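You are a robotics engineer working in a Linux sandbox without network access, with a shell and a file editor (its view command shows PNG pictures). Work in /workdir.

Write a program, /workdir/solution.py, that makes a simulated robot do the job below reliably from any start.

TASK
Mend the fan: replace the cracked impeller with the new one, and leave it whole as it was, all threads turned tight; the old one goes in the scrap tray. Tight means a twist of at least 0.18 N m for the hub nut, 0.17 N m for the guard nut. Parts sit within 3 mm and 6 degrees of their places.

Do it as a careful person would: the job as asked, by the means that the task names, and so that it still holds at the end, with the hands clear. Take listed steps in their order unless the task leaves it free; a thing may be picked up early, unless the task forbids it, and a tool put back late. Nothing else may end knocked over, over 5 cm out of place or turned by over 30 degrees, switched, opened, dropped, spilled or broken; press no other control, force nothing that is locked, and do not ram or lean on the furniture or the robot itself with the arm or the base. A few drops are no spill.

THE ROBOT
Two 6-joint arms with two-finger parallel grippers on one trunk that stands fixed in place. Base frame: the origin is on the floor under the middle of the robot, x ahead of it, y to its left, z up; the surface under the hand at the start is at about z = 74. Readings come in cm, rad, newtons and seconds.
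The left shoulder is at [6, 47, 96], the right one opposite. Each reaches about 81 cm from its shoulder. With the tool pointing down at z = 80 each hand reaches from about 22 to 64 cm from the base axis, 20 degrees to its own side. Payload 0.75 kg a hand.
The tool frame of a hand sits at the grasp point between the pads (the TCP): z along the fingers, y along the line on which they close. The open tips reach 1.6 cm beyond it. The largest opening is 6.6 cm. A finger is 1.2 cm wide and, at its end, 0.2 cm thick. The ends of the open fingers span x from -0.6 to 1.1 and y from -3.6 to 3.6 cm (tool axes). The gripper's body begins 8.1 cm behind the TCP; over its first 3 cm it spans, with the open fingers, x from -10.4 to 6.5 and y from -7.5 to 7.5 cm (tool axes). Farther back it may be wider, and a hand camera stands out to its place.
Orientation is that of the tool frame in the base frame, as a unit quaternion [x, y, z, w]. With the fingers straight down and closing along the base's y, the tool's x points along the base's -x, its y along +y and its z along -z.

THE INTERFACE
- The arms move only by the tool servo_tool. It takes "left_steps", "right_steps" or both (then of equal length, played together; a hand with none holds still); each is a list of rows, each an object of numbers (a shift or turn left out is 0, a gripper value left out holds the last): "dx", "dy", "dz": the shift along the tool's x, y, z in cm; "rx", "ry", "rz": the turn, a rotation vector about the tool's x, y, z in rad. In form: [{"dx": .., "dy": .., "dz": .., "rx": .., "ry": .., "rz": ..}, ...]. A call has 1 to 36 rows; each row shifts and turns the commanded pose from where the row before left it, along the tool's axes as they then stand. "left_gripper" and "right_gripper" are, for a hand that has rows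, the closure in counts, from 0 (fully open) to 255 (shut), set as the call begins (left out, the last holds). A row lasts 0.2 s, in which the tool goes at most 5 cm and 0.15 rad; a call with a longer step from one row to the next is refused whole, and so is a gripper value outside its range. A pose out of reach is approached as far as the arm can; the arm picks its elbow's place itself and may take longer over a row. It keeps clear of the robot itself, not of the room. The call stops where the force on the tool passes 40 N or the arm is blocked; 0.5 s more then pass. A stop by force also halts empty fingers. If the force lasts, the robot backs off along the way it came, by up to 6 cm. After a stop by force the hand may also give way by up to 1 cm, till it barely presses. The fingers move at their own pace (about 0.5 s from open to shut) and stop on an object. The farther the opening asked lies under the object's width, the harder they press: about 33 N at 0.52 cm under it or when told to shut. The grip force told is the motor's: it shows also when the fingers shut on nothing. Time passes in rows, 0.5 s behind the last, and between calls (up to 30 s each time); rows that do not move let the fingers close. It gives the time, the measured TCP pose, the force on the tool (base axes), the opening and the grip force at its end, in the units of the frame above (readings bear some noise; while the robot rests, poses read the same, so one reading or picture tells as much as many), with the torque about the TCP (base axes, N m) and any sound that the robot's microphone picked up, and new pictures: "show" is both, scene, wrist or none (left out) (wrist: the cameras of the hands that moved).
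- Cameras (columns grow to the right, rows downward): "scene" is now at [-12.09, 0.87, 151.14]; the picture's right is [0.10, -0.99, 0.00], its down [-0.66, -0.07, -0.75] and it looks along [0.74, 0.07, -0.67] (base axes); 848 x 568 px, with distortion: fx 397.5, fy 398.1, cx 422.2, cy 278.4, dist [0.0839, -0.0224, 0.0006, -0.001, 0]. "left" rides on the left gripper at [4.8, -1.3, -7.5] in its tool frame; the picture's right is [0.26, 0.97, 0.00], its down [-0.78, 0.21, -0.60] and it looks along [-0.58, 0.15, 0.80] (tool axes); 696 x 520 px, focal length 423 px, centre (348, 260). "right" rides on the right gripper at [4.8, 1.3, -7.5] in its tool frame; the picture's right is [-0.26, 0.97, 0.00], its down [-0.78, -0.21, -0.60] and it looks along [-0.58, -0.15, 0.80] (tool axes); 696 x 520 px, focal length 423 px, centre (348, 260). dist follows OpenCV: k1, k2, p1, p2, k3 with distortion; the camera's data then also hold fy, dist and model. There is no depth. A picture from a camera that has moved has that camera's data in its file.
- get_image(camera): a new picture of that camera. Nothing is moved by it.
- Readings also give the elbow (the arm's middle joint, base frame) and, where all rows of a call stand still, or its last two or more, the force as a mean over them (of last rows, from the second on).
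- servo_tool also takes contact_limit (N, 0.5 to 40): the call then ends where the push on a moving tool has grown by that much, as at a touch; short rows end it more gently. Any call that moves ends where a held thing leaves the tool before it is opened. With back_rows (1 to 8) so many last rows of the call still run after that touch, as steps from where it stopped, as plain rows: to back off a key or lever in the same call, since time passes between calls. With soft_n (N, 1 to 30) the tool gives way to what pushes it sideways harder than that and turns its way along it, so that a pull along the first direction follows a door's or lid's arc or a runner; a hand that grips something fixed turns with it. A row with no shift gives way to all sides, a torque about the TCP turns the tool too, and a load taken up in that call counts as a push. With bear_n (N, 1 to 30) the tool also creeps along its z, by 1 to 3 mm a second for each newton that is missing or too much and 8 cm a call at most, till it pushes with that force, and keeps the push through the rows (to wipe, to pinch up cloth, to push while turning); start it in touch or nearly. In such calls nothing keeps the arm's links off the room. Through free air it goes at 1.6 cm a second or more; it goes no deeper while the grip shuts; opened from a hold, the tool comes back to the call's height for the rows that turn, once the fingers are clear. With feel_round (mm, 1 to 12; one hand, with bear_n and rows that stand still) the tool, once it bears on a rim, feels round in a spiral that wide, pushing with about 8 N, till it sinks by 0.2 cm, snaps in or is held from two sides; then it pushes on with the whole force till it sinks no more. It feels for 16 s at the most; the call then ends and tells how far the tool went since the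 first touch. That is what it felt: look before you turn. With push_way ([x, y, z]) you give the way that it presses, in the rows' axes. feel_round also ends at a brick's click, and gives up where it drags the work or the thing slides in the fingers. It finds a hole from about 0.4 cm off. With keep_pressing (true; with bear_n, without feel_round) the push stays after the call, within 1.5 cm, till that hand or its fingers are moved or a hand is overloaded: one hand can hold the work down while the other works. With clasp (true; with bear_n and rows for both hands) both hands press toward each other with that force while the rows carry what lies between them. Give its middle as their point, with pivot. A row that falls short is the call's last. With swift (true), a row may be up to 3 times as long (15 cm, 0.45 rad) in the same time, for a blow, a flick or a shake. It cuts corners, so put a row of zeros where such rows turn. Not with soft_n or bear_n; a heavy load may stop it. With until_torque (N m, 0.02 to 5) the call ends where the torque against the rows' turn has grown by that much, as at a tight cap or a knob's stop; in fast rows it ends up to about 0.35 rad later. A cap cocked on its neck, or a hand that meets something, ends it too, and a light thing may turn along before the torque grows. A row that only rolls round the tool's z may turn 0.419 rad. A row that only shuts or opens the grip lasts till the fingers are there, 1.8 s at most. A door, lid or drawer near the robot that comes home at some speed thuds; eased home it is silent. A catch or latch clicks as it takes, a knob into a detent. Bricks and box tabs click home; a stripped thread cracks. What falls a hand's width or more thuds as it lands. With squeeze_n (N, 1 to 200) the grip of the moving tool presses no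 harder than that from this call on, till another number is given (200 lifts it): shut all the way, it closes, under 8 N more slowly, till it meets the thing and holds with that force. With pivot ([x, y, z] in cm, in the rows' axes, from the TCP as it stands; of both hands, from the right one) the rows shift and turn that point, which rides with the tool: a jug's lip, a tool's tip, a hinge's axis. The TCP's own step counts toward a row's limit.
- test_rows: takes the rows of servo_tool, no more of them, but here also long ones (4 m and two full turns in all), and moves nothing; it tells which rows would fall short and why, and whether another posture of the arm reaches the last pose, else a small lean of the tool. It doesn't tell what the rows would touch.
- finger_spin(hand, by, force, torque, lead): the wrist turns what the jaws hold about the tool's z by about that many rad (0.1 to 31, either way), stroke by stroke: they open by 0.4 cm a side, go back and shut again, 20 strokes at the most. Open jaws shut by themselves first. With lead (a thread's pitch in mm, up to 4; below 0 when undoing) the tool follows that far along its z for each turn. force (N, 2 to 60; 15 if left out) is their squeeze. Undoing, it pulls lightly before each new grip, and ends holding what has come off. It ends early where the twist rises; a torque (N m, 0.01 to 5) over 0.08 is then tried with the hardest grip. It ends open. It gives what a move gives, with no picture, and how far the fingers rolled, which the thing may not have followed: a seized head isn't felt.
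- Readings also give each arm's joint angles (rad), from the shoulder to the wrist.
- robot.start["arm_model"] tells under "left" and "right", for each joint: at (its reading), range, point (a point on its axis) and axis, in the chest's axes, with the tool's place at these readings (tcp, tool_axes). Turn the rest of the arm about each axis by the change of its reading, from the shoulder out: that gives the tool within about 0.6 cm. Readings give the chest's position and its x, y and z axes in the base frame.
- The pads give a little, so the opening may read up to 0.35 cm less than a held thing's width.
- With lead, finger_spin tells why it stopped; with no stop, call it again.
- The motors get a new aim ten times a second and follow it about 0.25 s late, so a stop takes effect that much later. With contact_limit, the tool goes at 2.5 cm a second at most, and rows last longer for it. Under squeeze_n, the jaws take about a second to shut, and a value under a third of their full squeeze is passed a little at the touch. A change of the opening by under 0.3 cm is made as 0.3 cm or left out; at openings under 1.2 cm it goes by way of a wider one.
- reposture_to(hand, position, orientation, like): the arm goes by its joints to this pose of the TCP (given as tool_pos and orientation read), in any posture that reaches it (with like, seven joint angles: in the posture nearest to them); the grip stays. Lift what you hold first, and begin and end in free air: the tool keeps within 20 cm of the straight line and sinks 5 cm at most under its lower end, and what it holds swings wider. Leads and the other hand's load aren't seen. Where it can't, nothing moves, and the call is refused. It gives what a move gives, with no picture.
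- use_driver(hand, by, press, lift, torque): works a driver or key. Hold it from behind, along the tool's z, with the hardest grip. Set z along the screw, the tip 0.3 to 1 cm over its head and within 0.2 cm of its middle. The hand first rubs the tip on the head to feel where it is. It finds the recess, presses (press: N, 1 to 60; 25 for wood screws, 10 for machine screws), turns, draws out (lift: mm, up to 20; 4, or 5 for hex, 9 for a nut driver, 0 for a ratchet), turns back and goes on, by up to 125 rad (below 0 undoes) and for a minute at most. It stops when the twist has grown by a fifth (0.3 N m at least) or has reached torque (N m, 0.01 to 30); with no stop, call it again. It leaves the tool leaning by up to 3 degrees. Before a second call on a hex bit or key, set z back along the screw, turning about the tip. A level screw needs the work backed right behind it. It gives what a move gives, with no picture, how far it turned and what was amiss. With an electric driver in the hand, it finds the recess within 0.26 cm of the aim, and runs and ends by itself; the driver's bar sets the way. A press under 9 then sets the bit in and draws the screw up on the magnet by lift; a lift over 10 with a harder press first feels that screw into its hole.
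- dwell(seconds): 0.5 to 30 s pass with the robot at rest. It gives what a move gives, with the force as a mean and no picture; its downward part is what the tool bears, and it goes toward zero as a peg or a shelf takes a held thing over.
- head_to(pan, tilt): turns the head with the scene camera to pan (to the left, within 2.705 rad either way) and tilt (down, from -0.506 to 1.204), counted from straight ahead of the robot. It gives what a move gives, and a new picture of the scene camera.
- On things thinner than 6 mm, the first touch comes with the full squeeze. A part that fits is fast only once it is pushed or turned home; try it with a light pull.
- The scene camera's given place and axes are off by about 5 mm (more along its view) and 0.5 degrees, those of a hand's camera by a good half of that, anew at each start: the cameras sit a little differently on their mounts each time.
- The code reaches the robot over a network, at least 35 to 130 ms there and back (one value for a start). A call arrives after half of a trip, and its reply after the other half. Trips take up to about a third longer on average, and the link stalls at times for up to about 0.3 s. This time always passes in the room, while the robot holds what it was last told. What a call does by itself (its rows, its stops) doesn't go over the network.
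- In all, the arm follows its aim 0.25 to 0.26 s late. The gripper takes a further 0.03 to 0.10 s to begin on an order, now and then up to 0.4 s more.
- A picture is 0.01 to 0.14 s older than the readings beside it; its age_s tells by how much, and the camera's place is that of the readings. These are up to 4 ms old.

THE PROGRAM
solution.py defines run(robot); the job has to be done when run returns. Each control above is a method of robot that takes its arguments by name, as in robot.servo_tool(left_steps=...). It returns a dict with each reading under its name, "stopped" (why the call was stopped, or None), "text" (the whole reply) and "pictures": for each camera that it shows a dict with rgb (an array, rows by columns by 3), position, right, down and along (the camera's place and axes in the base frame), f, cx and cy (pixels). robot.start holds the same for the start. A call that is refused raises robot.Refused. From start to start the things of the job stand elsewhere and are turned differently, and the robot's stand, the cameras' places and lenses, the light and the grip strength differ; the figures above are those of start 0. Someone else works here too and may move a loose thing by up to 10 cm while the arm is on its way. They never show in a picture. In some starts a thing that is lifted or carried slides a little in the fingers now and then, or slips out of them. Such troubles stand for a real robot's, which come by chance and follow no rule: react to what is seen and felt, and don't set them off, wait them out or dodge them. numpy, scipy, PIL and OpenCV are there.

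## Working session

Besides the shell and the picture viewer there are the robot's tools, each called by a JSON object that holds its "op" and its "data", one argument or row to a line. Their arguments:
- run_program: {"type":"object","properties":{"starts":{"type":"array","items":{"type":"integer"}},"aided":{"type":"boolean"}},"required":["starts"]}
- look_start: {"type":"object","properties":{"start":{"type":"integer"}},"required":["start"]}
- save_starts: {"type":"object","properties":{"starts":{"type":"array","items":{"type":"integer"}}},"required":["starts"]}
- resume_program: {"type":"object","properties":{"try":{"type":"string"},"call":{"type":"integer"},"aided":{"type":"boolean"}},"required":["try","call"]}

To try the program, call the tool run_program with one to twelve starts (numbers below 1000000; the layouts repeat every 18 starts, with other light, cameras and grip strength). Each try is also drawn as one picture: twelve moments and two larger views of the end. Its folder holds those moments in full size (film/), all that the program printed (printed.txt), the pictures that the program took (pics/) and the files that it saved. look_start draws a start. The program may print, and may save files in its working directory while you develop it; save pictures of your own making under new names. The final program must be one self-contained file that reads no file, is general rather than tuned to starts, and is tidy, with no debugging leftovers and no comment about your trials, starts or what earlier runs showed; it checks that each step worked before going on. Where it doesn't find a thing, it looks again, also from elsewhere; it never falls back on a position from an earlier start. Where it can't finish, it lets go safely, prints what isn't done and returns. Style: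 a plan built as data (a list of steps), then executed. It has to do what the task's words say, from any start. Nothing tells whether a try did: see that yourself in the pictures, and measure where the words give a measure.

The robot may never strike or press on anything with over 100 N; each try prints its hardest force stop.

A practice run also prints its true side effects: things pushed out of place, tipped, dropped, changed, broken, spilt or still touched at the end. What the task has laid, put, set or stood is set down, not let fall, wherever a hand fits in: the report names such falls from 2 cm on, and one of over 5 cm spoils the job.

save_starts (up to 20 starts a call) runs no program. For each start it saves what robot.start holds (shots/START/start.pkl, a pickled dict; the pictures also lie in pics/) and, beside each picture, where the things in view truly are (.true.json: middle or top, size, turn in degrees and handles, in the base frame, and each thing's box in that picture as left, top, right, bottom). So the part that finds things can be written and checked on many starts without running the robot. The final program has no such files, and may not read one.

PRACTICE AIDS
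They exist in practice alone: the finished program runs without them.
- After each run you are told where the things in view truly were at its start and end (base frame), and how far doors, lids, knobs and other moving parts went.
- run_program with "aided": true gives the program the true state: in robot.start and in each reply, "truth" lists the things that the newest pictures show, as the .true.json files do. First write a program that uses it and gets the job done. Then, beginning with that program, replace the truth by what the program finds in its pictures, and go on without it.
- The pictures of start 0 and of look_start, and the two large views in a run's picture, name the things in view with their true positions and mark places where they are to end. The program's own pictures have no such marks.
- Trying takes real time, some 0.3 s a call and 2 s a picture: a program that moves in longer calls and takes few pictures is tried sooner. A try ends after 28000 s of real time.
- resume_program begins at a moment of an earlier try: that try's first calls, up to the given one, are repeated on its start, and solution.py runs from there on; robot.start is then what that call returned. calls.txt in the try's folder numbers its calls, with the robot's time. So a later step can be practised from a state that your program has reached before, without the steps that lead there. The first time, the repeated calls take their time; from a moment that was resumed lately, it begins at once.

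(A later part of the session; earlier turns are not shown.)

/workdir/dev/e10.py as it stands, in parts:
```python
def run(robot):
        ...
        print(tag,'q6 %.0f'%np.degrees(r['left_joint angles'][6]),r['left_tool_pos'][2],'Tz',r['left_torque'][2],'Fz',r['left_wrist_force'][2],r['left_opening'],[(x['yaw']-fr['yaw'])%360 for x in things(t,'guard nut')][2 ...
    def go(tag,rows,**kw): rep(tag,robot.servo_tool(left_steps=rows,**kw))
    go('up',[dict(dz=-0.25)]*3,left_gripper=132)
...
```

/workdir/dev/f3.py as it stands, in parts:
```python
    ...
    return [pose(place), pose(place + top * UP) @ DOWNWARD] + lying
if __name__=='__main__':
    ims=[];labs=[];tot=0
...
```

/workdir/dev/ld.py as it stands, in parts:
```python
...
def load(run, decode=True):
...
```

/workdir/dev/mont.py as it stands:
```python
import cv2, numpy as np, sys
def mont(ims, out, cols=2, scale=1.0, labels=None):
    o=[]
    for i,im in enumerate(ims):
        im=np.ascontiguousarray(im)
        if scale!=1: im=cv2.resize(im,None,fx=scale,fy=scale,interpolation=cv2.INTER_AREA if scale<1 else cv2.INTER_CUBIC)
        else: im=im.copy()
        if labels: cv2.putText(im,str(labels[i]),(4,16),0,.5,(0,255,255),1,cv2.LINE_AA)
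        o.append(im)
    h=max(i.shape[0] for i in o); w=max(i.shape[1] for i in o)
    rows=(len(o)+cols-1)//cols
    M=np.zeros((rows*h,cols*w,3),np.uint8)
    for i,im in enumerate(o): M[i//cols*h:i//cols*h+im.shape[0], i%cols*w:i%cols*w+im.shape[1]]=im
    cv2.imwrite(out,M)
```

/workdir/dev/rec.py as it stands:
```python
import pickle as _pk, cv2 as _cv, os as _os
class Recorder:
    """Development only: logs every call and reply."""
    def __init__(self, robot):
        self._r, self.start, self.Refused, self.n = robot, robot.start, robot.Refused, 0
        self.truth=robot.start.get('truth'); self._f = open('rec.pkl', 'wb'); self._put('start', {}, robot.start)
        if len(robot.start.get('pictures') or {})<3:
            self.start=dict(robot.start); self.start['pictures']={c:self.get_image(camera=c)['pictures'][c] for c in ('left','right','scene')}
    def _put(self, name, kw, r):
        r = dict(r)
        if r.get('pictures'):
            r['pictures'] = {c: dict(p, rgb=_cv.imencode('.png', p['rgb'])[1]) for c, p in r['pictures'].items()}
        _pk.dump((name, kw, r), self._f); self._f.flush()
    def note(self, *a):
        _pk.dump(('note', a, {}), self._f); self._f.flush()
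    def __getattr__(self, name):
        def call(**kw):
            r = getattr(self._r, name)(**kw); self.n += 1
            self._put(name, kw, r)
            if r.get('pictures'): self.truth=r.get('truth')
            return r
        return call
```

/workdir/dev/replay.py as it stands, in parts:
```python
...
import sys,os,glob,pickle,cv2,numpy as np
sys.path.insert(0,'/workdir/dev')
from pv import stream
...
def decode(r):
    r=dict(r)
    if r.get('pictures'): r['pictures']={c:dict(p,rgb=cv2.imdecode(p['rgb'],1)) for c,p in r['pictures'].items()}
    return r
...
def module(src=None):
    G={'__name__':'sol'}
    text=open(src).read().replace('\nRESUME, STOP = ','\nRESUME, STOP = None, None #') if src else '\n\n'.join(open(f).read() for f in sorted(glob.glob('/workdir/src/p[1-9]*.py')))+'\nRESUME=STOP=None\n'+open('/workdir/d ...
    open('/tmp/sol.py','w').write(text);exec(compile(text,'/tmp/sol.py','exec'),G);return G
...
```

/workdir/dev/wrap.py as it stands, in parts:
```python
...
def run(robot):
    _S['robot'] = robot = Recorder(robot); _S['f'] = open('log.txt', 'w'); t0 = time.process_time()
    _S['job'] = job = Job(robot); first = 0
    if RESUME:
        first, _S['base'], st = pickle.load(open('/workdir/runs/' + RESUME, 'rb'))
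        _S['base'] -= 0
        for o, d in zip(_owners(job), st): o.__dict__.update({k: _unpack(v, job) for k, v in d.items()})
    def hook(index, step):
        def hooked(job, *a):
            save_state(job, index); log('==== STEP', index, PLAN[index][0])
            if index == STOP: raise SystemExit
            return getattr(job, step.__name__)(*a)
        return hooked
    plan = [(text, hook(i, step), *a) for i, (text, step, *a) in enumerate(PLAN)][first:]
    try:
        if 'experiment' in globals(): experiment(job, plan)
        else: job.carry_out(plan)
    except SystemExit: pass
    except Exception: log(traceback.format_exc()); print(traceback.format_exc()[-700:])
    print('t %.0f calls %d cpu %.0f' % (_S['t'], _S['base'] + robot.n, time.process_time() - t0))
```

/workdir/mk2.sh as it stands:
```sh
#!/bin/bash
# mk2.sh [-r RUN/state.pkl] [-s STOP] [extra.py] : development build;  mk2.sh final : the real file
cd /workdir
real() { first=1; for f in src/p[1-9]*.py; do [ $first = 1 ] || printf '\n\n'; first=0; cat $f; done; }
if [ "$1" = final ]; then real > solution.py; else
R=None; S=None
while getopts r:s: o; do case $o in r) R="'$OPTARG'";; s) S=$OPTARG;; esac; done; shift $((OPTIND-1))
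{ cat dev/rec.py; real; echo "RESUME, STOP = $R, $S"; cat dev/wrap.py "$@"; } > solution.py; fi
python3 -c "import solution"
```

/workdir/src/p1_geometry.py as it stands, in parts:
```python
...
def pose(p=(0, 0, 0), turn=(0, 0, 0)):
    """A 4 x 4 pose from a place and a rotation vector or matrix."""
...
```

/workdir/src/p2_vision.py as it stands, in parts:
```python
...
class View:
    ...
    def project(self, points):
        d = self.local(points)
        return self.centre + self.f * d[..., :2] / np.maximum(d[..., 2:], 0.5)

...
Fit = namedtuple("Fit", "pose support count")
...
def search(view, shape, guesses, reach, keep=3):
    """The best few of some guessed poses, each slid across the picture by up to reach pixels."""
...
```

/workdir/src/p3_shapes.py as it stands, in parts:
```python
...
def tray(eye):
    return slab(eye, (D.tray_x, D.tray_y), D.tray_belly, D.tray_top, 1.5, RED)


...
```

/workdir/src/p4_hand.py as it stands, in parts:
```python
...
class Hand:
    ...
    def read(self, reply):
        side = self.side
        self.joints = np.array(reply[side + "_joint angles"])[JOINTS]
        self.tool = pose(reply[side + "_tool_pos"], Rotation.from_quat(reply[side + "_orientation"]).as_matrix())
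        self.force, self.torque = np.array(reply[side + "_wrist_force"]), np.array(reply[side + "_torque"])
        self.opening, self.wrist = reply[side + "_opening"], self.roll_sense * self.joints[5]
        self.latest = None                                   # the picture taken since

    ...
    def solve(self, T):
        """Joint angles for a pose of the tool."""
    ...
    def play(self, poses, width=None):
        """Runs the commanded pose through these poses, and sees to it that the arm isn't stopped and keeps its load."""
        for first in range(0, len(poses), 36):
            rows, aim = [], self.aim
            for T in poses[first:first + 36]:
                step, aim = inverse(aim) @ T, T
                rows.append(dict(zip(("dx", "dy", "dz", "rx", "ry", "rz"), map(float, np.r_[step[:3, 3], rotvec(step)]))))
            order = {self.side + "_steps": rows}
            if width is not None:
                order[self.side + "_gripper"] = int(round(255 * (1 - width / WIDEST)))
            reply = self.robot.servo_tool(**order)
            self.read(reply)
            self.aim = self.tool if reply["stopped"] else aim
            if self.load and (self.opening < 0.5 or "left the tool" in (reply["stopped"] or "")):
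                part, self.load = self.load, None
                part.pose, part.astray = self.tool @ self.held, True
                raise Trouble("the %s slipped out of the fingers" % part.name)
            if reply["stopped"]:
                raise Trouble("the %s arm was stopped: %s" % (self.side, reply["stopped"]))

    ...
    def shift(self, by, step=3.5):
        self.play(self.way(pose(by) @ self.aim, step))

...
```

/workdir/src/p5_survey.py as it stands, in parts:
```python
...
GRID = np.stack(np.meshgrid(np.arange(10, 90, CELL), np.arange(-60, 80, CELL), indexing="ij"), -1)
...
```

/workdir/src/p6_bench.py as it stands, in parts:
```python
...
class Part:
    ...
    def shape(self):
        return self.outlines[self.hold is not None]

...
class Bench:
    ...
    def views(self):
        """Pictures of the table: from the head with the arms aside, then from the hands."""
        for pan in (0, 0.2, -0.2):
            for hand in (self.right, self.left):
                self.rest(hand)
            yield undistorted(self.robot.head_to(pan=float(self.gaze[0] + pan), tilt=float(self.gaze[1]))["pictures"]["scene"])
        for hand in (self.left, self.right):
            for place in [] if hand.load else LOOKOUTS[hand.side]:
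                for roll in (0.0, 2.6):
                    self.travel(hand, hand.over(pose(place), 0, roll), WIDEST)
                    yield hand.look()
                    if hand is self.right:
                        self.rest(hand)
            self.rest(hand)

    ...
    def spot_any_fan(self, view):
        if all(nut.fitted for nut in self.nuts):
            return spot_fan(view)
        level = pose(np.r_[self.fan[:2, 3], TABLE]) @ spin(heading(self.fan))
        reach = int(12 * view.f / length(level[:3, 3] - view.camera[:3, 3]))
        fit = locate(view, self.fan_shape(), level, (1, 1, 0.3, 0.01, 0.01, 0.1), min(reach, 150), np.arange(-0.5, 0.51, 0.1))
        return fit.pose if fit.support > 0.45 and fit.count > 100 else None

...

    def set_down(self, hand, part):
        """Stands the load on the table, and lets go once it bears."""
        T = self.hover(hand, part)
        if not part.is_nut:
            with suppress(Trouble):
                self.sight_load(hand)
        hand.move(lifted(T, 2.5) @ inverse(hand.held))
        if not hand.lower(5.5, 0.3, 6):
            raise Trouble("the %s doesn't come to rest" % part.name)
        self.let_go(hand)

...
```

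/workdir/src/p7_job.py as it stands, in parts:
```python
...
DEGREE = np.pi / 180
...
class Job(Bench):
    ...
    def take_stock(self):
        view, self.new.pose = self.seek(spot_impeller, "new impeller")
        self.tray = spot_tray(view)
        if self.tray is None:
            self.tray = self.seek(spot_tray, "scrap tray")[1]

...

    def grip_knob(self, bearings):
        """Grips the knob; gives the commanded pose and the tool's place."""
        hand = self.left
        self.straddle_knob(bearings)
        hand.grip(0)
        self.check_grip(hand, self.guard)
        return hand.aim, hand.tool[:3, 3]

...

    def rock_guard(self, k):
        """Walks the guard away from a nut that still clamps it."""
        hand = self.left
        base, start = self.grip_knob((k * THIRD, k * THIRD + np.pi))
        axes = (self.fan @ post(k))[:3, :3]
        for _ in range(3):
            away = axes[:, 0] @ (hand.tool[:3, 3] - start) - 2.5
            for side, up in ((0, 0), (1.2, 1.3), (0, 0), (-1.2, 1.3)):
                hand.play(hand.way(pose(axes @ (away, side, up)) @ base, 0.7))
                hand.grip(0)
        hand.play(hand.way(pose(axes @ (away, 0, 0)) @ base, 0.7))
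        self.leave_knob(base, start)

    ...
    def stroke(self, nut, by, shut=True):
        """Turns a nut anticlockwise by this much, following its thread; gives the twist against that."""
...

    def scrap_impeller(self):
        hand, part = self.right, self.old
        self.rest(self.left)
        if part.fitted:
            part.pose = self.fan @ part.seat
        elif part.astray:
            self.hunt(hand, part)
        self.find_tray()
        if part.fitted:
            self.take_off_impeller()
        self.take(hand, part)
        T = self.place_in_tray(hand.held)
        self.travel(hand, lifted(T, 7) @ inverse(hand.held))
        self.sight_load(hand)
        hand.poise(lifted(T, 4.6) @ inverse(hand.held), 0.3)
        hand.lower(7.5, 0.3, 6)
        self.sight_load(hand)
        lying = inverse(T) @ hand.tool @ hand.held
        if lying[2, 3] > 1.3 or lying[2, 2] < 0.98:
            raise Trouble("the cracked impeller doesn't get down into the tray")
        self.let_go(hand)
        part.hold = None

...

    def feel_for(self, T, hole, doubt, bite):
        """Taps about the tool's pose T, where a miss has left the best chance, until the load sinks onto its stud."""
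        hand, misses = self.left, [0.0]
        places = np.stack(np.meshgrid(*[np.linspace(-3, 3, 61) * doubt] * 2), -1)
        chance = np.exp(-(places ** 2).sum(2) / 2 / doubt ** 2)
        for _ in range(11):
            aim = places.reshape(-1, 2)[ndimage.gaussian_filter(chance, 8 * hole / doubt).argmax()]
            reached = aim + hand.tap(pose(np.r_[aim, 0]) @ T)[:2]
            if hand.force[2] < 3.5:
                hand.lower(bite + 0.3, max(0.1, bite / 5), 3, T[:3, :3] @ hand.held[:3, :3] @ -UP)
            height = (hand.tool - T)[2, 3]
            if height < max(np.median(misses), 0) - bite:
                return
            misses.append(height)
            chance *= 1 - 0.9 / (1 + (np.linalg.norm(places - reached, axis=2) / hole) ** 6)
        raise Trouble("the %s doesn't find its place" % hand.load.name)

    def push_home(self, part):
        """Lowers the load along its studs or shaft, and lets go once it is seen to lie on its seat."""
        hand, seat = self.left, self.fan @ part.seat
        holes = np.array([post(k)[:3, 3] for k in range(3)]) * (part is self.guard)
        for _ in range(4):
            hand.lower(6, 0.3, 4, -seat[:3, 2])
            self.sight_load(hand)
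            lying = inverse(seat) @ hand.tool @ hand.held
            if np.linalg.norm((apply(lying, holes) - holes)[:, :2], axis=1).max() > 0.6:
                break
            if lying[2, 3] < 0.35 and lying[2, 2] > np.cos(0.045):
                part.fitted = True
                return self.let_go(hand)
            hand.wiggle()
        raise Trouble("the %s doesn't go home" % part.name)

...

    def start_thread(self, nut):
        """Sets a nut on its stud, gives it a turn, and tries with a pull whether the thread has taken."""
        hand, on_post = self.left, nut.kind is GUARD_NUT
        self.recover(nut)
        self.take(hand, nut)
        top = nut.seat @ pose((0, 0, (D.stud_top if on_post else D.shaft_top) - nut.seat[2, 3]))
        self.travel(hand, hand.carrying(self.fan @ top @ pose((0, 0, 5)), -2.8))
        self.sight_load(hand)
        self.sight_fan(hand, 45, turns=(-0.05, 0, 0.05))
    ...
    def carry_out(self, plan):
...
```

```bash
cd /workdir && cat > dev/mock.py <<'EOF'
"""runs the plan on a kinematic dummy with vision stubbed: finds Python errors and reach problems"""
import sys,time; sys.path.insert(0,'/workdir/dev')
from replay import *
from scipy.spatial.transform import Rotation as Ro
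def go(start,verbose=False,hook=None):
    G=module();pose,inverse,Fit=G['pose'],G['inverse'],G['Fit']
    st=pickle.load(open('/workdir/shots/%d/start.pkl'%start,'rb'))
    class Mock:
        class Refused(Exception): pass
        n=0;truth=None;start=st;t=0.0
        def __init__(s):
            s.state=dict(st);s.h={k:G['Hand'](s,k) for k in('left','right')};s.gape={};s.worst=0
        def note(s,*a):pass
        def servo_tool(s,**kw):
            s.n+=1;side='left' if 'left_steps' in kw else 'right';h=s.h[side];T=h.tool
            for r in kw[side+'_steps']:
                v=np.array([r[k] for k in('dx','dy','dz','rx','ry','rz')]);assert np.linalg.norm(v[:3])<=5 and (np.linalg.norm(v[3:])<=0.15 or (np.linalg.norm(v[3:5])<1e-6 and abs(v[5])<=.419)),v
                T=T@pose(v[:3],v[3:]);s.t+=.2
                try:q=h.solve(T)
                except Exception: G['log']('UNREACHABLE',T[:3,3]);print('unreachable',T[:3,3]);q=h.joints
                if abs(q[4])<0.2 or np.abs(q-h.joints).max()>0.8: print('  jump/singular',side,T[:3,3].round(),q.round(2));G['log']('JUMP')
                h.joints=q
            h.tool=T;S=s.state;s.t+=.6
            S[side+'_joint angles']=list(np.insert(h.joints,2,0));S[side+'_tool_pos']=T[:3,3];S[side+'_orientation']=Ro.from_matrix(T[:3,:3]).as_quat()
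            S[side+'_wrist_force']=[0,0,0];S[side+'_torque']=[0,0,0]
            if side+'_gripper' in kw:
                w=6.6*(1-kw[side+'_gripper']/255)
                if w>0:s.gape[side]=w
                else:
                    f=sys._getframe(1)
                    while not any(k in f.f_locals for k in('nut','part')) and f.f_code.co_name not in('grip_knob','rock_guard'):f=f.f_back
                    p=f.f_locals.get('nut') or f.f_locals.get('part');w=p.width if p else 3.78
                S[side+'_opening']=w
            return dict(S,stopped=None,time_s=s.t,text='')
        def get_image(s,camera): s.n+=1;return st
        def head_to(s,**k): s.n+=1;return st
    S=G['_S'];S['robot']=robot=Mock();S['f']=sys.stdout if verbose else open('/tmp/mock%d.log'%start,'w')
    S['job']=job=G['Job'](robot);H=G['Hand'];J=G['Job']
    real=G['refine'];scene=G['undistorted'](st['pictures']['scene']);fan=G['spot_fan'](scene);tr=G['spot_tray'](scene)
    G['refine']=lambda s,T,*a,**k:Fit(T,.9,200);G['locate']=lambda v,s,T,*a,**k:Fit(T,.9,200);G['knurl']=lambda *a:0.0
    G['spot_fan']=lambda v:fan if job.fan is None else job.fan;G['spot_tray']=lambda v:tr
    H.calibrate=lambda s:None
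    class Ch(G['Chart']):
        def __init__(s,v,h=0.0):
            super().__init__(v,h)
            if v.camera[2,3]<140:s.wood=s.seen
    G['Chart']=Ch
    def lower(s,depth,step,force,down=-G['UP']):
        name=sys._getframe(1).f_code.co_name;z=(s.tool@s.held)[2,3]
        goal={'set_down':job.fan[2,3],'scrap_impeller':job.tray[2,3]+.4,'push_home':(job.fan@s.load.seat)[2,3],'feel_for':z-depth}.get(name,z-.45)
        s.shift((0,0,goal-z));return True
    def pull(s,height,step,force,up=G['UP']):
        if sys._getframe(1).f_code.co_name=='start_thread':return True
        s.shift(height*up);return False
    H.lower,H.pull=lower,pull;stroke=J.stroke
    def stroke2(s,nut,by,shut=True):
        stroke(s,nut,by,shut);return 0.055+(by<0)*max(0,8-np.degrees(nut.slack))*.011
    J.stroke=stroke2
    for h in (job.left,job.right):pass
    t=time.process_time();plan=G['PLAN']
    if hook: hook(G,job)
    for i,(text,step,*a) in enumerate(plan):
        G['log']('==== STEP',i,text)
        try:getattr(job,step.__name__)(*a)
        except Exception as e:
            import traceback;print(start,'step',i,repr(e));print(traceback.format_exc()[-500:]);break
    print('start',start,'t %.0f calls %d cpu %.0f'%(robot.t,robot.n,time.process_time()-t),'tall %.0f'%(job.tall.sum()/16),[tuple(p.pose[:2,3].round()) for p in job.parts[5:6]])
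    return G,job
if __name__=='__main__':
    for s in sys.argv[1:]: go(int(s))
EOF
nproc; timeout 550 python3 dev/mock.py 0 2>&1 | tail -30
```

```text
2
start 0 t 1128 calls 780 cpu 13 tall 2718 [(np.float64(44.0), np.float64(-22.0))]
```

```bash
cd /workdir && (timeout 550 python3 dev/mock.py 1 2 3 4 5 6 7 8 9 > /tmp/m1.txt 2>&1 & timeout 550 python3 dev/mock.py 10 11 12 13 14 15 16 17 > /tmp/m2.txt 2>&1; wait); cat /tmp/m1.txt /tmp/m2.txt | cut -c1-200 | sed 's/np.float64//g' | tail -50; grep -h handy_turn /tmp/mock*.log | awk '{print $4,$5,$NF}' | sed 's/,.*//' | sort | uniq -c | sort -k2,3 -k4 | awk '$NF!="(0.00"'
```

```text
start 1 t 1129 calls 772 cpu 14 tall 2561 [((38.0), (-17.0))]
2 step 13 OutOfReach("a part lies out of the right arm's reach")
                     ~~~~~~~~~~~~~~~^^^^^^^^^^^^
  File "/tmp/sol.py", line 1237, in usual_grip
    return -2.8 if part.is_nut else None, hand.lean_for(part.pose, part.top + (7 if part.fitted else 2)) if leans else None
                                          ~~~~~~~~~~~~~^^^^^^^^^^^^^^^^^^^^^^^^^^^^^^^^^^^^^^^^^^^^^^^^^
  File "/tmp/sol.py", line 667, in lean_for
    raise OutOfReach("a part lies out of the %s arm's reach" % self.side)
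sol.OutOfReach: a part lies out of the right arm's reach

start 2 t 492 calls 324 cpu 9 tall 3010 [((35.0), (19.0))]
start 3 t 1122 calls 775 cpu 13 tall 3038 [((39.0), (-18.0))]
start 4 t 1133 calls 779 cpu 12 tall 2670 [((38.0), (-25.0))]
start 5 t 1127 calls 783 cpu 12 tall 3217 [((39.0), (-11.0))]
start 6 t 1135 calls 784 cpu 13 tall 2686 [((46.0), (-24.0))]
start 7 t 1118 calls 777 cpu 12 tall 2697 [((38.0), (-18.0))]
start 8 t 1130 calls 776 cpu 13 tall 3377 [((37.0), (-16.0))]
start 9 t 1123 calls 772 cpu 15 tall 2923 [((43.0), (-22.0))]
start 10 t 1128 calls 772 cpu 14 tall 2154 [((44.0), (-20.0))]
start 11 t 1129 calls 776 cpu 14 tall 3198 [((40.0), (-26.0))]
start 12 t 1120 calls 775 cpu 14 tall 3102 [((44.0), (-17.0))]
start 13 t 1132 calls 782 cpu 12 tall 2794 [((46.0), (-19.0))]
start 14 t 1131 calls 779 cpu 12 tall 2497 [((43.0), (-26.0))]
start 15 t 1110 calls 762 cpu 14 tall 2559 [((38.0), (-29.0))]
start 16 t 1121 calls 774 cpu 12 tall 3108 [((46.0), (-26.0))]
start 17 t 1134 calls 783 cpu 14 tall 2469 [((43.0), (-16.0))]
     62 L guard (0
      1 L guard (0.03
      1 L guard (0.08
      1 L guard (0.18
      1 L guard (0.19
      1 L guard (0.20
      3 L guard (0.21
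      2 L guard (0.22
     10 L guard (27.79
     15 L hub (0
      1 L hub (0.02
      1 L hub (0.19
      1 L hub (0.23
      7 L hub (28.09
     34 L new (0
     32 R cracked (0
      2 R cracked (0.01
```

```bash
cd /workdir && cat > /tmp/t.py <<'EOF'
import sys; sys.path.insert(0,'/workdir/dev')
from replay import *
G=module();ims=[]
for s in (0,3,8,13):
    st=pickle.load(open('/workdir/shots/%d/start.pkl'%s,'rb'))
    v=G['undistorted'](st['pictures']['scene']);fan=G['spot_fan'](v);tr=G['spot_tray'](v);new=G['spot_impeller'](v)
    free=G['free_table'](v,fan);GRID=G['GRID']
    tall=G['ndimage'].binary_opening(~free,iterations=3)&(GRID[...,0]>50)&(G['distance_from'](tr[:3,3])>17)
    if new is not None: tall&=G['distance_from'](new[:3,3])>12
    pts=np.dstack([GRID,np.full(GRID.shape[:2],74.)])
    im=cv2.remap(v.rgb[:,:,::-1].copy(),v.project(pts).astype(np.float32),None,cv2.INTER_LINEAR)
    c,_=cv2.findContours(np.uint8(tall),cv2.RETR_LIST,cv2.CHAIN_APPROX_NONE);cv2.drawContours(im,c,-1,(0,255,0),1)
    ims.append(im[::-1,::-1])
cv2.imwrite('v/a.png',np.vstack([np.hstack(ims[:2]),np.hstack(ims[2:])]))
EOF
python3 /tmp/t.py
```

```text
(no output)
```

View /workdir/v/a.png

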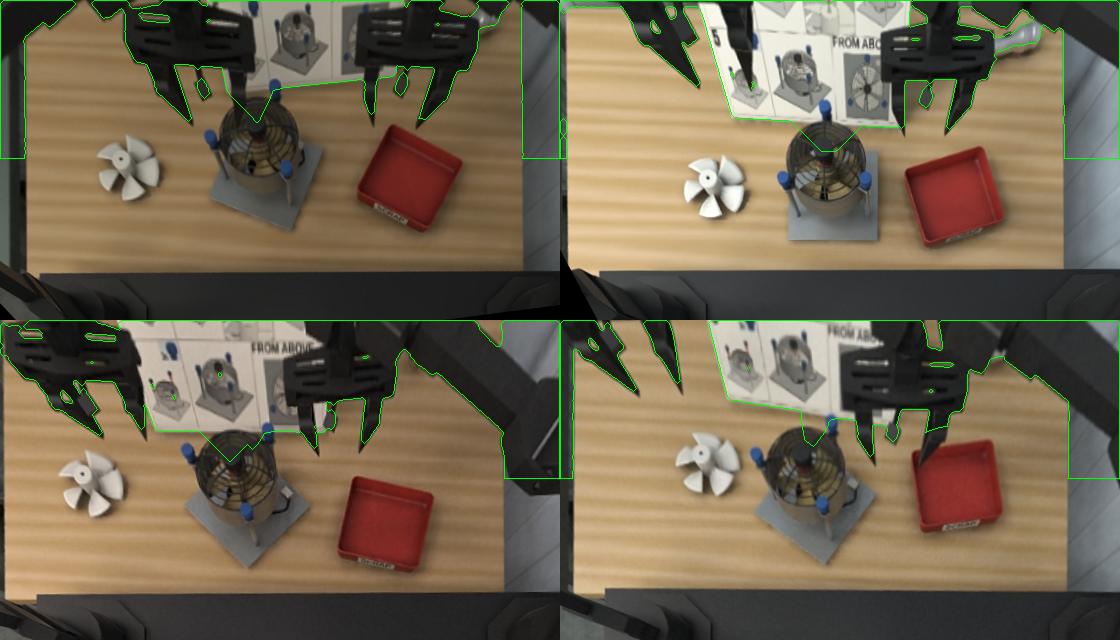

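```bash
cd /workdir && cat > dev/xa.py <<'EOF'
def experiment(job, plan):
    global START_ANGLE, SHORT_OF_SEAT
    import re
    n = int(re.search(r'start(\d+)', os.getcwd())[1]) if re.search(r'start(\d+)', os.getcwd()) else 0
    order = [20, 23, 26, 27, 29, 31, 32, 28, 33, 34, 35, 36]
    a, s = [(23, 11), (25, 9), (27, 8), (25, 12)][order.index(n) % 4 if n in order else 1]
    START_ANGLE, SHORT_OF_SEAT = a * DEGREE, s * DEGREE
    print('variant', n, a, s)
    job.carry_out(plan)
EOF
./mk2.sh dev/xa.py
```

```text
(no output)
```

{"op": "run_program", "data": {
  "starts": [20,23,26,27,29,31,32,28,33,34,35,36],
  "aided": true
}}

```text
start 20: the program ran to its end; ended at 2078 s after 1324 calls; force stops 0; side effects: none; picture: runs/054_start20/film.png
truly, at the start (base frame, cm): fan frame middle [43.2, 6.6, 79.7], turned -107.0 degrees; new impeller middle [53.1, 45.7, 76.0], turned 138.0 degrees; fan guard middle [44.2, 6.3, 86.3], turned -107.0 degrees; hub nut middle [43.2, 6.6, 85.0], turned -107.0 degrees; guard nut middle [52.7, 3.7, 85.7], turned -107.0 degrees; guard nut middle [41.0, 16.3, 85.7], turned -107.0 degrees; guard nut middle [36.0, -0.1, 85.7], turned -107.0 degrees; cracked impeller middle [43.2, 6.6, 81.8], turned -107.0 degrees; fan scrap top [36.4, -22.1, 74.4], turned -86.0 degrees; scrap tray middle [36.4, -22.1, 75.7], turned -86.0 degrees
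truly, at the end (base frame, cm): fan frame middle [33.1, 10.0, 79.7], turned -113.0 degrees; new impeller middle [33.1, 10.0, 81.8], turned -147.0 degrees; fan guard middle [34.0, 9.5, 86.3], turned -113.0 degrees; hub nut middle [33.1, 10.0, 85.0], turned -17.0 degrees; guard nut middle [42.2, 6.1, 85.7], turned -31.0 degrees; guard nut middle [31.9, 19.8, 85.7], turned -1.0 degrees; guard nut middle [25.2, 4.0, 85.7], turned 152.0 degrees; cracked impeller middle [37.3, -22.4, 76.4], turned -96.0 degrees; fan scrap top [36.4, -22.1, 74.4], turned -86.0 degrees; scrap tray middle [36.4, -22.1, 75.7], turned -86.0 degrees
variant 20 23 11
trouble: the fan doesn't show where it should be
trouble: the guard nut turns hard
trouble: a guard nut caught before it was tight
trouble: the guard nut turns hard
trouble: a guard nut caught before it was tight
trouble: a guard nut caught before it was tight
trouble: a guard nut caught before it was tight
not done: tighten the guard nuts; put the fan back in its place; take the hands clear
t 2078 calls 1324 cpu 73

start 23: the program ran to its end; ended at 2233 s after 1413 calls; force stops 0; side effects: none; picture: runs/054_start23/film.png
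truly, at the start (base frame, cm): fan frame middle [45.9, 16.4, 79.7], turned -116.0 degrees; new impeller middle [47.8, 45.2, 76.0], turned -92.0 degrees; fan guard middle [46.9, 15.9, 86.3], turned -116.0 degrees; hub nut middle [45.9, 16.4, 85.0], turned -116.0 degrees; guard nut middle [54.8, 12.0, 85.7], turned -116.0 degrees; guard nut middle [45.3, 26.3, 85.7], turned -116.0 degrees; guard nut middle [37.7, 10.9, 85.7], turned -116.0 degrees; cracked impeller middle [45.9, 16.4, 81.8], turned -116.0 degrees; fan scrap top [40.0, -12.1, 74.4], turned -97.0 degrees; scrap tray middle [40.0, -12.1, 75.7], turned -97.0 degrees
truly, at the end (base frame, cm): fan frame middle [35.5, 15.6, 79.7], turned -115.0 degrees; new impeller middle [35.6, 15.6, 81.8], turned -125.0 degrees; fan guard middle [36.4, 15.1, 86.3], turned -115.0 degrees; hub nut middle [35.5, 15.6, 85.0], turned -12.0 degrees; guard nut middle [44.5, 11.5, 85.7], turned -33.0 degrees; guard nut middle [34.7, 25.5, 85.7], turned -4.0 degrees; guard nut middle [27.5, 9.9, 85.7], turned 148.0 degrees; cracked impeller middle [39.9, -11.6, 76.4], turned -107.0 degrees; fan scrap top [40.0, -12.1, 74.4], turned -97.0 degrees; scrap tray middle [40.0, -12.1, 75.7], turned -97.0 degrees
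variant 23 25 9
trouble: the guard nut turns hard
trouble: a guard nut caught before it was tight
trouble: a guard nut caught before it was tight
trouble: a guard nut caught before it was tight
trouble: a guard nut caught before it was tight
trouble: a guard nut caught before it was tight
not done: tighten the guard nuts; put the fan back in its place; take the hands clear
t 2233 calls 1413 cpu 72

start 26: the program ran to its end; ended at 2068 s after 1379 calls; force stops 0; side effects: none; picture: runs/054_start26/film.png
truly, at the start (base frame, cm): fan frame middle [43.3, 16.9, 79.7], turned -136.0 degrees; new impeller middle [48.2, 54.4, 76.0], turned 114.0 degrees; fan guard middle [44.0, 16.1, 86.3], turned -136.0 degrees; hub nut middle [43.3, 16.9, 85.0], turned -136.0 degrees; guard nut middle [50.2, 9.8, 85.7], turned -136.0 degrees; guard nut middle [46.0, 26.4, 85.7], turned -136.0 degrees; guard nut middle [33.7, 14.4, 85.7], turned -136.0 degrees; cracked impeller middle [43.3, 16.9, 81.8], turned -136.0 degrees; fan scrap top [37.3, -16.5, 74.4], turned -103.0 degrees; scrap tray middle [37.3, -16.5, 75.7], turned -103.0 degrees; leaflet middle [71.2, 18.3, 87.3], turned -91.0 degrees
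truly, at the end (base frame, cm): fan frame middle [34.2, 12.4, 79.7], turned -133.0 degrees; new impeller middle [34.2, 12.4, 81.8], turned 150.0 degrees; fan guard middle [34.9, 11.6, 86.3], turned -133.0 degrees; hub nut middle [34.2, 12.4, 85.0], turned -36.0 degrees; guard nut middle [41.4, 5.7, 85.7], turned 73.0 degrees; guard nut middle [36.4, 22.1, 85.7], turned -65.0 degrees; guard nut middle [24.7, 9.5, 85.7], turned 85.0 degrees; cracked impeller middle [37.1, -15.9, 76.4], turned -114.0 degrees; fan scrap top [37.3, -16.5, 74.4], turned -103.0 degrees; scrap tray middle [37.3, -16.5, 75.7], turned -103.0 degrees
variant 26 27 8
trouble: the guard nut doesn't show where it should be
trouble: a guard nut caught before it was tight
trouble: a guard nut caught before it was tight
trouble: a guard nut caught before it was tight
trouble: a guard nut caught before it was tight
trouble: a guard nut caught before it was tight
trouble: a guard nut caught before it was tight
not done: tighten the guard nuts; put the fan back in its place; take the hands clear
t 2068 calls 1379 cpu 79

start 27: the program ran to its end; ended at 2026 s after 1344 calls; force stops 0; side effects: none; picture: runs/054_start27/film.png
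truly, at the start (base frame, cm): fan frame middle [39.2, 12.1, 79.7], turned -62.0 degrees; new impeller middle [36.5, 38.3, 76.0], turned 103.0 degrees; fan guard middle [40.2, 12.6, 86.3], turned -62.0 degrees; hub nut middle [39.2, 12.1, 85.0], turned -62.0 degrees; guard nut middle [48.0, 16.8, 85.7], turned -62.0 degrees; guard nut middle [30.8, 17.3, 85.7], turned -62.0 degrees; guard nut middle [38.9, 2.2, 85.7], turned -62.0 degrees; cracked impeller middle [39.2, 12.1, 81.8], turned -62.0 degrees; fan scrap top [42.1, -22.1, 74.4], turned -121.0 degrees; scrap tray middle [42.1, -22.1, 75.7], turned -121.0 degrees; leaflet middle [68.0, 16.1, 87.3], turned -91.0 degrees
truly, at the end (base frame, cm): fan frame middle [33.5, 12.7, 79.7], turned -65.0 degrees; new impeller middle [33.4, 12.6, 81.8], turned 70.0 degrees; fan guard middle [34.5, 13.1, 86.3], turned -65.0 degrees; hub nut middle [33.5, 12.7, 85.0], turned -52.0 degrees; guard nut middle [42.5, 16.8, 85.7], turned 19.0 degrees; guard nut middle [25.4, 18.4, 85.7], turned 52.0 degrees; guard nut middle [32.5, 2.8, 85.7], turned 107.0 degrees; cracked impeller middle [42.2, -22.1, 76.4], turned -19.0 degrees; fan scrap top [42.1, -22.1, 74.4], turned -121.0 degrees; scrap tray middle [42.1, -22.1, 75.7], turned -121.0 degrees
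variant 27 25 12
trouble: a guard nut caught before it was tight
trouble: the guard nut doesn't show where it should be
trouble: a guard nut caught before it was tight
trouble: the guard nut doesn't show where it should be
trouble: a guard nut caught before it was tight
trouble: a guard nut caught before it was tight
not done: tighten the guard nuts; put the fan back in its place; take the hands clear
t 2026 calls 1344 cpu 72

start 29: the program ran to its end; ended at 2206 s after 1377 calls; force stops 0; side effects: none; picture: runs/054_start29/film.png
truly, at the start (base frame, cm): fan frame middle [38.8, 5.1, 79.7], turned -152.0 degrees; new impeller middle [34.7, 42.7, 76.0], turned -58.0 degrees; fan guard middle [39.3, 4.1, 86.3], turned -152.0 degrees; hub nut middle [38.8, 5.1, 85.0], turned -152.0 degrees; guard nut middle [43.5, -3.7, 85.7], turned -152.0 degrees; guard nut middle [44.0, 13.5, 85.7], turned -152.0 degrees; guard nut middle [28.9, 5.3, 85.7], turned -152.0 degrees; cracked impeller middle [38.8, 5.0, 81.8], turned -152.0 degrees; fan scrap top [39.6, -25.7, 74.4], turned -117.0 degrees; scrap tray middle [39.6, -25.7, 75.7], turned -117.0 degrees
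truly, at the end (base frame, cm): fan frame middle [31.3, 10.4, 79.7], turned -157.0 degrees; new impeller middle [31.3, 10.3, 81.8], turned -96.0 degrees; fan guard middle [31.7, 9.5, 86.3], turned -157.0 degrees; guard nut middle [35.2, 1.3, 85.7], turned -76.0 degrees; guard nut middle [37.2, 18.3, 85.7], turned 28.0 degrees; guard nut middle [21.4, 11.5, 85.7], turned 69.0 degrees; cracked impeller middle [39.9, -26.0, 76.4], turned -107.0 degrees; fan scrap top [39.6, -25.7, 74.4], turned -117.0 degrees; scrap tray middle [39.6, -25.7, 75.7], turned -117.0 degrees
variant 29 23 11
trouble: a guard nut caught before it was tight
trouble: a guard nut caught before it was tight
trouble: a guard nut caught before it was tight
trouble: a guard nut caught before it was tight
trouble: a guard nut caught before it was tight
trouble: a guard nut caught before it was tight
not done: tighten the guard nuts; put the fan back in its place; take the hands clear
t 2206 calls 1377 cpu 73

start 31: the program ran to its end; ended at 2035 s after 1326 calls; force stops 0; side effects: none; picture: runs/054_start31/film.png
truly, at the start (base frame, cm): fan frame middle [43.5, 16.4, 79.7], turned -126.0 degrees; new impeller middle [52.3, 42.8, 76.0], turned -81.0 degrees; fan guard middle [44.3, 15.7, 86.3], turned -126.0 degrees; hub nut middle [43.5, 16.4, 85.0], turned -126.0 degrees; guard nut middle [51.5, 10.5, 85.7], turned -126.0 degrees; guard nut middle [44.5, 26.2, 85.7], turned -126.0 degrees; guard nut middle [34.4, 12.4, 85.7], turned -126.0 degrees; cracked impeller middle [43.5, 16.4, 81.8], turned -126.0 degrees; fan scrap top [46.4, -18.1, 74.4], turned -81.0 degrees; scrap tray middle [46.4, -18.1, 75.7], turned -81.0 degrees
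truly, at the end (base frame, cm): fan frame middle [34.0, 13.0, 79.7], turned -130.0 degrees; new impeller middle [34.0, 13.0, 81.8], turned -10.0 degrees; fan guard middle [34.8, 12.4, 86.3], turned -130.0 degrees; hub nut middle [34.0, 13.0, 85.0], turned -32.0 degrees; guard nut middle [41.6, 6.6, 85.7], turned -47.0 degrees; guard nut middle [35.7, 22.7, 85.7], turned 50.0 degrees; guard nut middle [24.7, 9.6, 85.7], turned 7.0 degrees; cracked impeller middle [45.6, -17.9, 76.4], turned -141.0 degrees; fan scrap top [46.4, -18.1, 74.4], turned -81.0 degrees; scrap tray middle [46.4, -18.1, 75.7], turned -81.0 degrees
variant 31 25 9
trouble: a guard nut caught before it was tight
trouble: a guard nut caught before it was tight
trouble: a guard nut caught before it was tight
trouble: a guard nut caught before it was tight
trouble: a guard nut caught before it was tight
trouble: a guard nut caught before it was tight
not done: tighten the guard nuts; put the fan back in its place; take the hands clear
t 2035 calls 1326 cpu 71

start 32: the program ran to its end; ended at 1962 s after 1273 calls; force stops 0; side effects: none; picture: runs/054_start32/film.png
truly, at the start (base frame, cm): fan frame middle [41.7, 9.4, 79.7], turned -87.0 degrees; new impeller middle [39.5, 38.4, 76.0], turned -8.0 degrees; fan guard middle [42.7, 9.5, 86.3], turned -87.0 degrees; hub nut middle [41.7, 9.4, 85.0], turned -87.0 degrees; guard nut middle [51.6, 10.0, 85.7], turned -87.0 degrees; guard nut middle [36.3, 17.7, 85.7], turned -87.0 degrees; guard nut middle [37.2, 0.6, 85.7], turned -87.0 degrees; cracked impeller middle [41.7, 9.4, 81.8], turned -87.0 degrees; fan scrap top [41.8, -25.2, 74.4], turned -64.0 degrees; scrap tray middle [41.8, -25.2, 75.7], turned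 -64.0 degrees
truly, at the end (base frame, cm): fan frame middle [34.0, 8.9, 79.7], turned -88.0 degrees; new impeller middle [34.0, 8.9, 81.8], turned -86.0 degrees; fan guard middle [35.0, 8.9, 86.3], turned -88.0 degrees; guard nut middle [43.9, 9.3, 85.7], turned -4.0 degrees; guard nut middle [28.8, 17.4, 85.7], turned 27.0 degrees; guard nut middle [29.3, 0.2, 85.7], turned 158.0 degrees; cracked impeller middle [42.1, -25.0, 76.4], turned -83.0 degrees; fan scrap top [41.8, -25.2, 74.4], turned -64.0 degrees; scrap tray middle [41.8, -25.2, 75.7], turned -64.0 degrees
variant 32 27 8
trouble: the guard nut doesn't show where it should be
trouble: the guard nut turns hard
trouble: the guard nut doesn't show where it should be
trouble: a guard nut caught before it was tight
trouble: the guard nut doesn't show where it should be
trouble: a guard nut caught before it was tight
trouble: the guard nut doesn't show where it should be
not done: tighten the guard nuts; put the fan back in its place; take the hands clear
t 1962 calls 1273 cpu 70

start 28: the program ran to its end; ended at 1695 s after 1107 calls; force stops 0; side effects: none; picture: runs/054_start28/film.png
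truly, at the start (base frame, cm): fan frame middle [44.7, 23.4, 79.7], turned -74.0 degrees; new impeller middle [67.6, 50.6, 76.0], turned -39.0 degrees; fan guard middle [45.7, 23.7, 86.3], turned -74.0 degrees; hub nut middle [44.7, 23.4, 85.0], turned -74.0 degrees; guard nut middle [54.2, 26.1, 85.7], turned -74.0 degrees; guard nut middle [37.6, 30.2, 85.7], turned -74.0 degrees; guard nut middle [42.3, 13.8, 85.7], turned -74.0 degrees; cracked impeller middle [44.7, 23.4, 81.8], turned -74.0 degrees; fan scrap top [43.4, -19.8, 74.4], turned -112.0 degrees; scrap tray middle [43.4, -19.8, 75.7], turned -112.0 degrees
truly, at the end (base frame, cm): fan frame middle [44.6, 23.6, 79.7], turned -82.0 degrees; new impeller middle [44.7, 23.6, 81.8], turned 16.0 degrees; fan guard middle [45.7, 23.8, 86.3], turned -83.0 degrees; hub nut middle [44.6, 23.6, 85.0], turned 20.0 degrees; guard nut middle [54.4, 25.0, 85.7], turned -21.0 degrees; guard nut middle [38.5, 31.4, 85.7], turned 7.0 degrees; guard nut middle [40.9, 14.5, 85.7], turned -10.0 degrees; cracked impeller middle [43.2, -19.8, 76.4], turned -92.0 degrees; fan scrap top [43.4, -19.8, 74.4], turned -112.0 degrees; scrap tray middle [43.4, -19.8, 75.7], turned -112.0 degrees
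variant 28 25 12
trouble: the new impeller slipped out of the fingers
done: the fan is mended
t 1695 calls 1107 cpu 61

start 33: the program ran to its end; ended at 2332 s after 1657 calls; force stops 0; side effects: none; picture: runs/054_start33/film.png
truly, at the start (base frame, cm): fan frame middle [35.5, -0.5, 79.7], turned -89.0 degrees; new impeller middle [37.8, 28.5, 76.0], turned -177.0 degrees; fan guard middle [36.5, -0.5, 86.3], turned -89.0 degrees; hub nut middle [35.5, -0.5, 85.0], turned -89.0 degrees; guard nut middle [45.4, -0.3, 85.7], turned -89.0 degrees; guard nut middle [30.3, 7.9, 85.7], turned -89.0 degrees; guard nut middle [30.7, -9.2, 85.7], turned -89.0 degrees; cracked impeller middle [35.5, -0.5, 81.8], turned -89.0 degrees; fan scrap top [36.9, -30.0, 74.4], turned -86.0 degrees; scrap tray middle [36.9, -30.0, 75.7], turned -86.0 degrees; leaflet middle [72.0, 7.4, 87.3], turned -88.0 degrees
truly, at the end (base frame, cm): fan frame middle [33.9, 7.1, 79.7], turned -83.0 degrees; new impeller middle [33.8, 7.0, 81.8], turned -165.0 degrees; fan guard middle [35.0, 7.1, 86.3], turned -83.0 degrees; hub nut middle [33.9, 7.1, 85.0], turned 33.0 degrees; guard nut middle [43.7, 8.2, 85.7], turned -2.0 degrees; guard nut middle [28.0, 15.0, 85.7], turned 28.0 degrees; guard nut middle [29.9, -2.0, 85.7], turned 133.0 degrees; cracked impeller middle [37.1, -30.2, 76.4], turned -67.0 degrees; fan scrap top [36.9, -30.0, 74.4], turned -86.0 degrees; scrap tray middle [36.9, -30.0, 75.7], turned -86.0 degrees
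variant 33 23 11
trouble: the guard nut turns hard
trouble: a guard nut caught before it was tight
trouble: a guard nut caught before it was tight
trouble: a guard nut caught before it was tight
trouble: a guard nut caught before it was tight
trouble: a guard nut caught before it was tight
not done: tighten the guard nuts; put the fan back in its place; take the hands clear
t 2332 calls 1657 cpu 83

start 34: the program ran to its end; ended at 2035 s after 1347 calls; force stops 0; side effects: none; picture: runs/054_start34/film.png
truly, at the start (base frame, cm): fan frame middle [38.4, 7.4, 79.7], turned -61.0 degrees; new impeller middle [51.4, 34.4, 76.0], turned 90.0 degrees; fan guard middle [39.4, 7.9, 86.3], turned -61.0 degrees; hub nut middle [38.4, 7.4, 85.0], turned -61.0 degrees; guard nut middle [47.1, 12.2, 85.7], turned -61.0 degrees; guard nut middle [30.0, 12.5, 85.7], turned -61.0 degrees; guard nut middle [38.2, -2.5, 85.7], turned -61.0 degrees; cracked impeller middle [38.4, 7.4, 81.8], turned -61.0 degrees; fan scrap top [45.6, -26.2, 74.4], turned -86.0 degrees; scrap tray middle [45.6, -26.2, 75.7], turned -86.0 degrees; leaflet middle [70.2, -6.0, 87.3], turned -89.0 degrees
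truly, at the end (base frame, cm): fan frame middle [35.3, 9.7, 79.7], turned -61.0 degrees; new impeller middle [35.3, 9.7, 81.8], turned 173.0 degrees; fan guard middle [36.2, 10.1, 86.3], turned -61.0 degrees; guard nut middle [43.9, 14.5, 85.7], turned 19.0 degrees; guard nut middle [26.8, 14.7, 85.7], turned 122.0 degrees; guard nut middle [35.2, -0.2, 85.7], turned 121.0 degrees; cracked impeller middle [45.5, -25.1, 76.4], turned -75.0 degrees; fan scrap top [45.6, -26.2, 74.4], turned -86.0 degrees; scrap tray middle [45.6, -26.2, 75.7], turned -86.0 degrees
variant 34 25 9
trouble: the guard nut turns hard
trouble: a guard nut caught before it was tight
trouble: a guard nut caught before it was tight
trouble: a guard nut caught before it was tight
trouble: a guard nut caught before it was tight
trouble: a guard nut caught before it was tight
not done: tighten the guard nuts; put the fan back in its place; take the hands clear
t 2034 calls 1347 cpu 72

start 35: the program ran to its end; ended at 772 s after 460 calls; force stops 0; side effects: none; picture: runs/054_start35/film.png
truly, at the start (base frame, cm): fan frame middle [46.9, 13.2, 79.7], turned -120.0 degrees; new impeller middle [48.3, 45.9, 76.0], turned 137.0 degrees; fan guard middle [47.9, 12.7, 86.3], turned -120.0 degrees; hub nut middle [46.9, 13.2, 85.0], turned -120.0 degrees; guard nut middle [55.5, 8.3, 85.7], turned -120.0 degrees; guard nut middle [46.9, 23.1, 85.7], turned -120.0 degrees; guard nut middle [38.4, 8.2, 85.7], turned -120.0 degrees; cracked impeller middle [47.0, 13.2, 81.8], turned -120.0 degrees; fan scrap top [42.2, -16.0, 74.4], turned -110.0 degrees; scrap tray middle [42.2, -16.0, 75.7], turned -110.0 degrees
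truly, at the end (base frame, cm): fan frame middle [36.1, 14.7, 79.7], turned -119.0 degrees; new impeller middle [48.3, 45.9, 76.0], turned 137.0 degrees; fan guard middle [37.7, 29.8, 80.5], turned -77.0 degrees; hub nut middle [36.1, 14.7, 85.0], turned -119.0 degrees; guard nut middle [54.9, 30.6, 75.1], turned 16.0 degrees; guard nut middle [35.8, 37.9, 75.1], turned 16.0 degrees; guard nut middle [57.2, 59.3, 75.1], turned 66.0 degrees; cracked impeller middle [36.1, 14.7, 81.8], turned -119.0 degrees; fan scrap top [42.2, -16.0, 74.4], turned -110.0 degrees; scrap tray middle [42.2, -16.0, 75.7], turned -110.0 degrees
variant 35 27 8
trouble: the fan doesn't show where it should be
trouble: the guard slipped out of the fingers
trouble: the guard doesn't show where it should be
trouble: the guard doesn't show where it should be
trouble: the guard doesn't show where it should be
trouble: the guard doesn't show where it should be
trouble: the guard doesn't show where it should be
not done: take off the guard; take off the hub nut; put the cracked impeller in the scrap tray; fit the new impeller; screw on the hub nut; tighten the hub nut; fit the guard; screw on guard nut 1; screw on guard nut 2; screw on guard nut 3; tighten the guard nuts; put the fan back in its place; take the hands clear
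t 772 calls 460 cpu 86

start 36: the program ran to its end; ended at 2310 s after 1423 calls; force stops 0; side effects: none; picture: runs/054_start36/film.png
truly, at the start (base frame, cm): fan frame middle [46.2, 12.3, 79.7], turned -112.0 degrees; new impeller middle [46.9, 45.8, 76.0], turned 107.0 degrees; fan guard middle [47.2, 11.9, 86.3], turned -112.0 degrees; hub nut middle [46.2, 12.3, 85.0], turned -112.0 degrees; guard nut middle [55.3, 8.5, 85.7], turned -112.0 degrees; guard nut middle [44.8, 22.1, 85.7], turned -112.0 degrees; guard nut middle [38.4, 6.2, 85.7], turned -112.0 degrees; cracked impeller middle [46.2, 12.3, 81.8], turned -112.0 degrees; fan scrap top [43.3, -22.5, 74.4], turned -118.0 degrees; scrap tray middle [43.3, -22.5, 75.7], turned -118.0 degrees
truly, at the end (base frame, cm): fan frame middle [32.9, 11.0, 79.7], turned -112.0 degrees; new impeller middle [33.0, 11.0, 81.8], turned 162.0 degrees; fan guard middle [33.9, 10.6, 86.3], turned -112.0 degrees; hub nut middle [32.9, 11.0, 85.0], turned -16.0 degrees; guard nut middle [42.1, 7.3, 85.7], turned -27.0 degrees; guard nut middle [31.5, 20.8, 85.7], turned 3.0 degrees; guard nut middle [25.2, 4.9, 85.7], turned 60.0 degrees; cracked impeller middle [43.6, -22.8, 76.4], turned -38.0 degrees; fan scrap top [43.3, -22.5, 74.4], turned -118.0 degrees; scrap tray middle [43.3, -22.5, 75.7], turned -118.0 degrees
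variant 36 25 12
trouble: the new impeller doesn't show where it should be
trouble: the new impeller slipped out of the fingers
trouble: a guard nut caught before it was tight
trouble: a guard nut caught before it was tight
trouble: a guard nut caught before it was tight
trouble: a guard nut caught before it was tight
trouble: a guard nut caught before it was tight
trouble: a guard nut caught before it was tight
not done: tighten the guard nuts; put the fan back in its place; take the hands clear
t 2310 calls 1423 cpu 91
```

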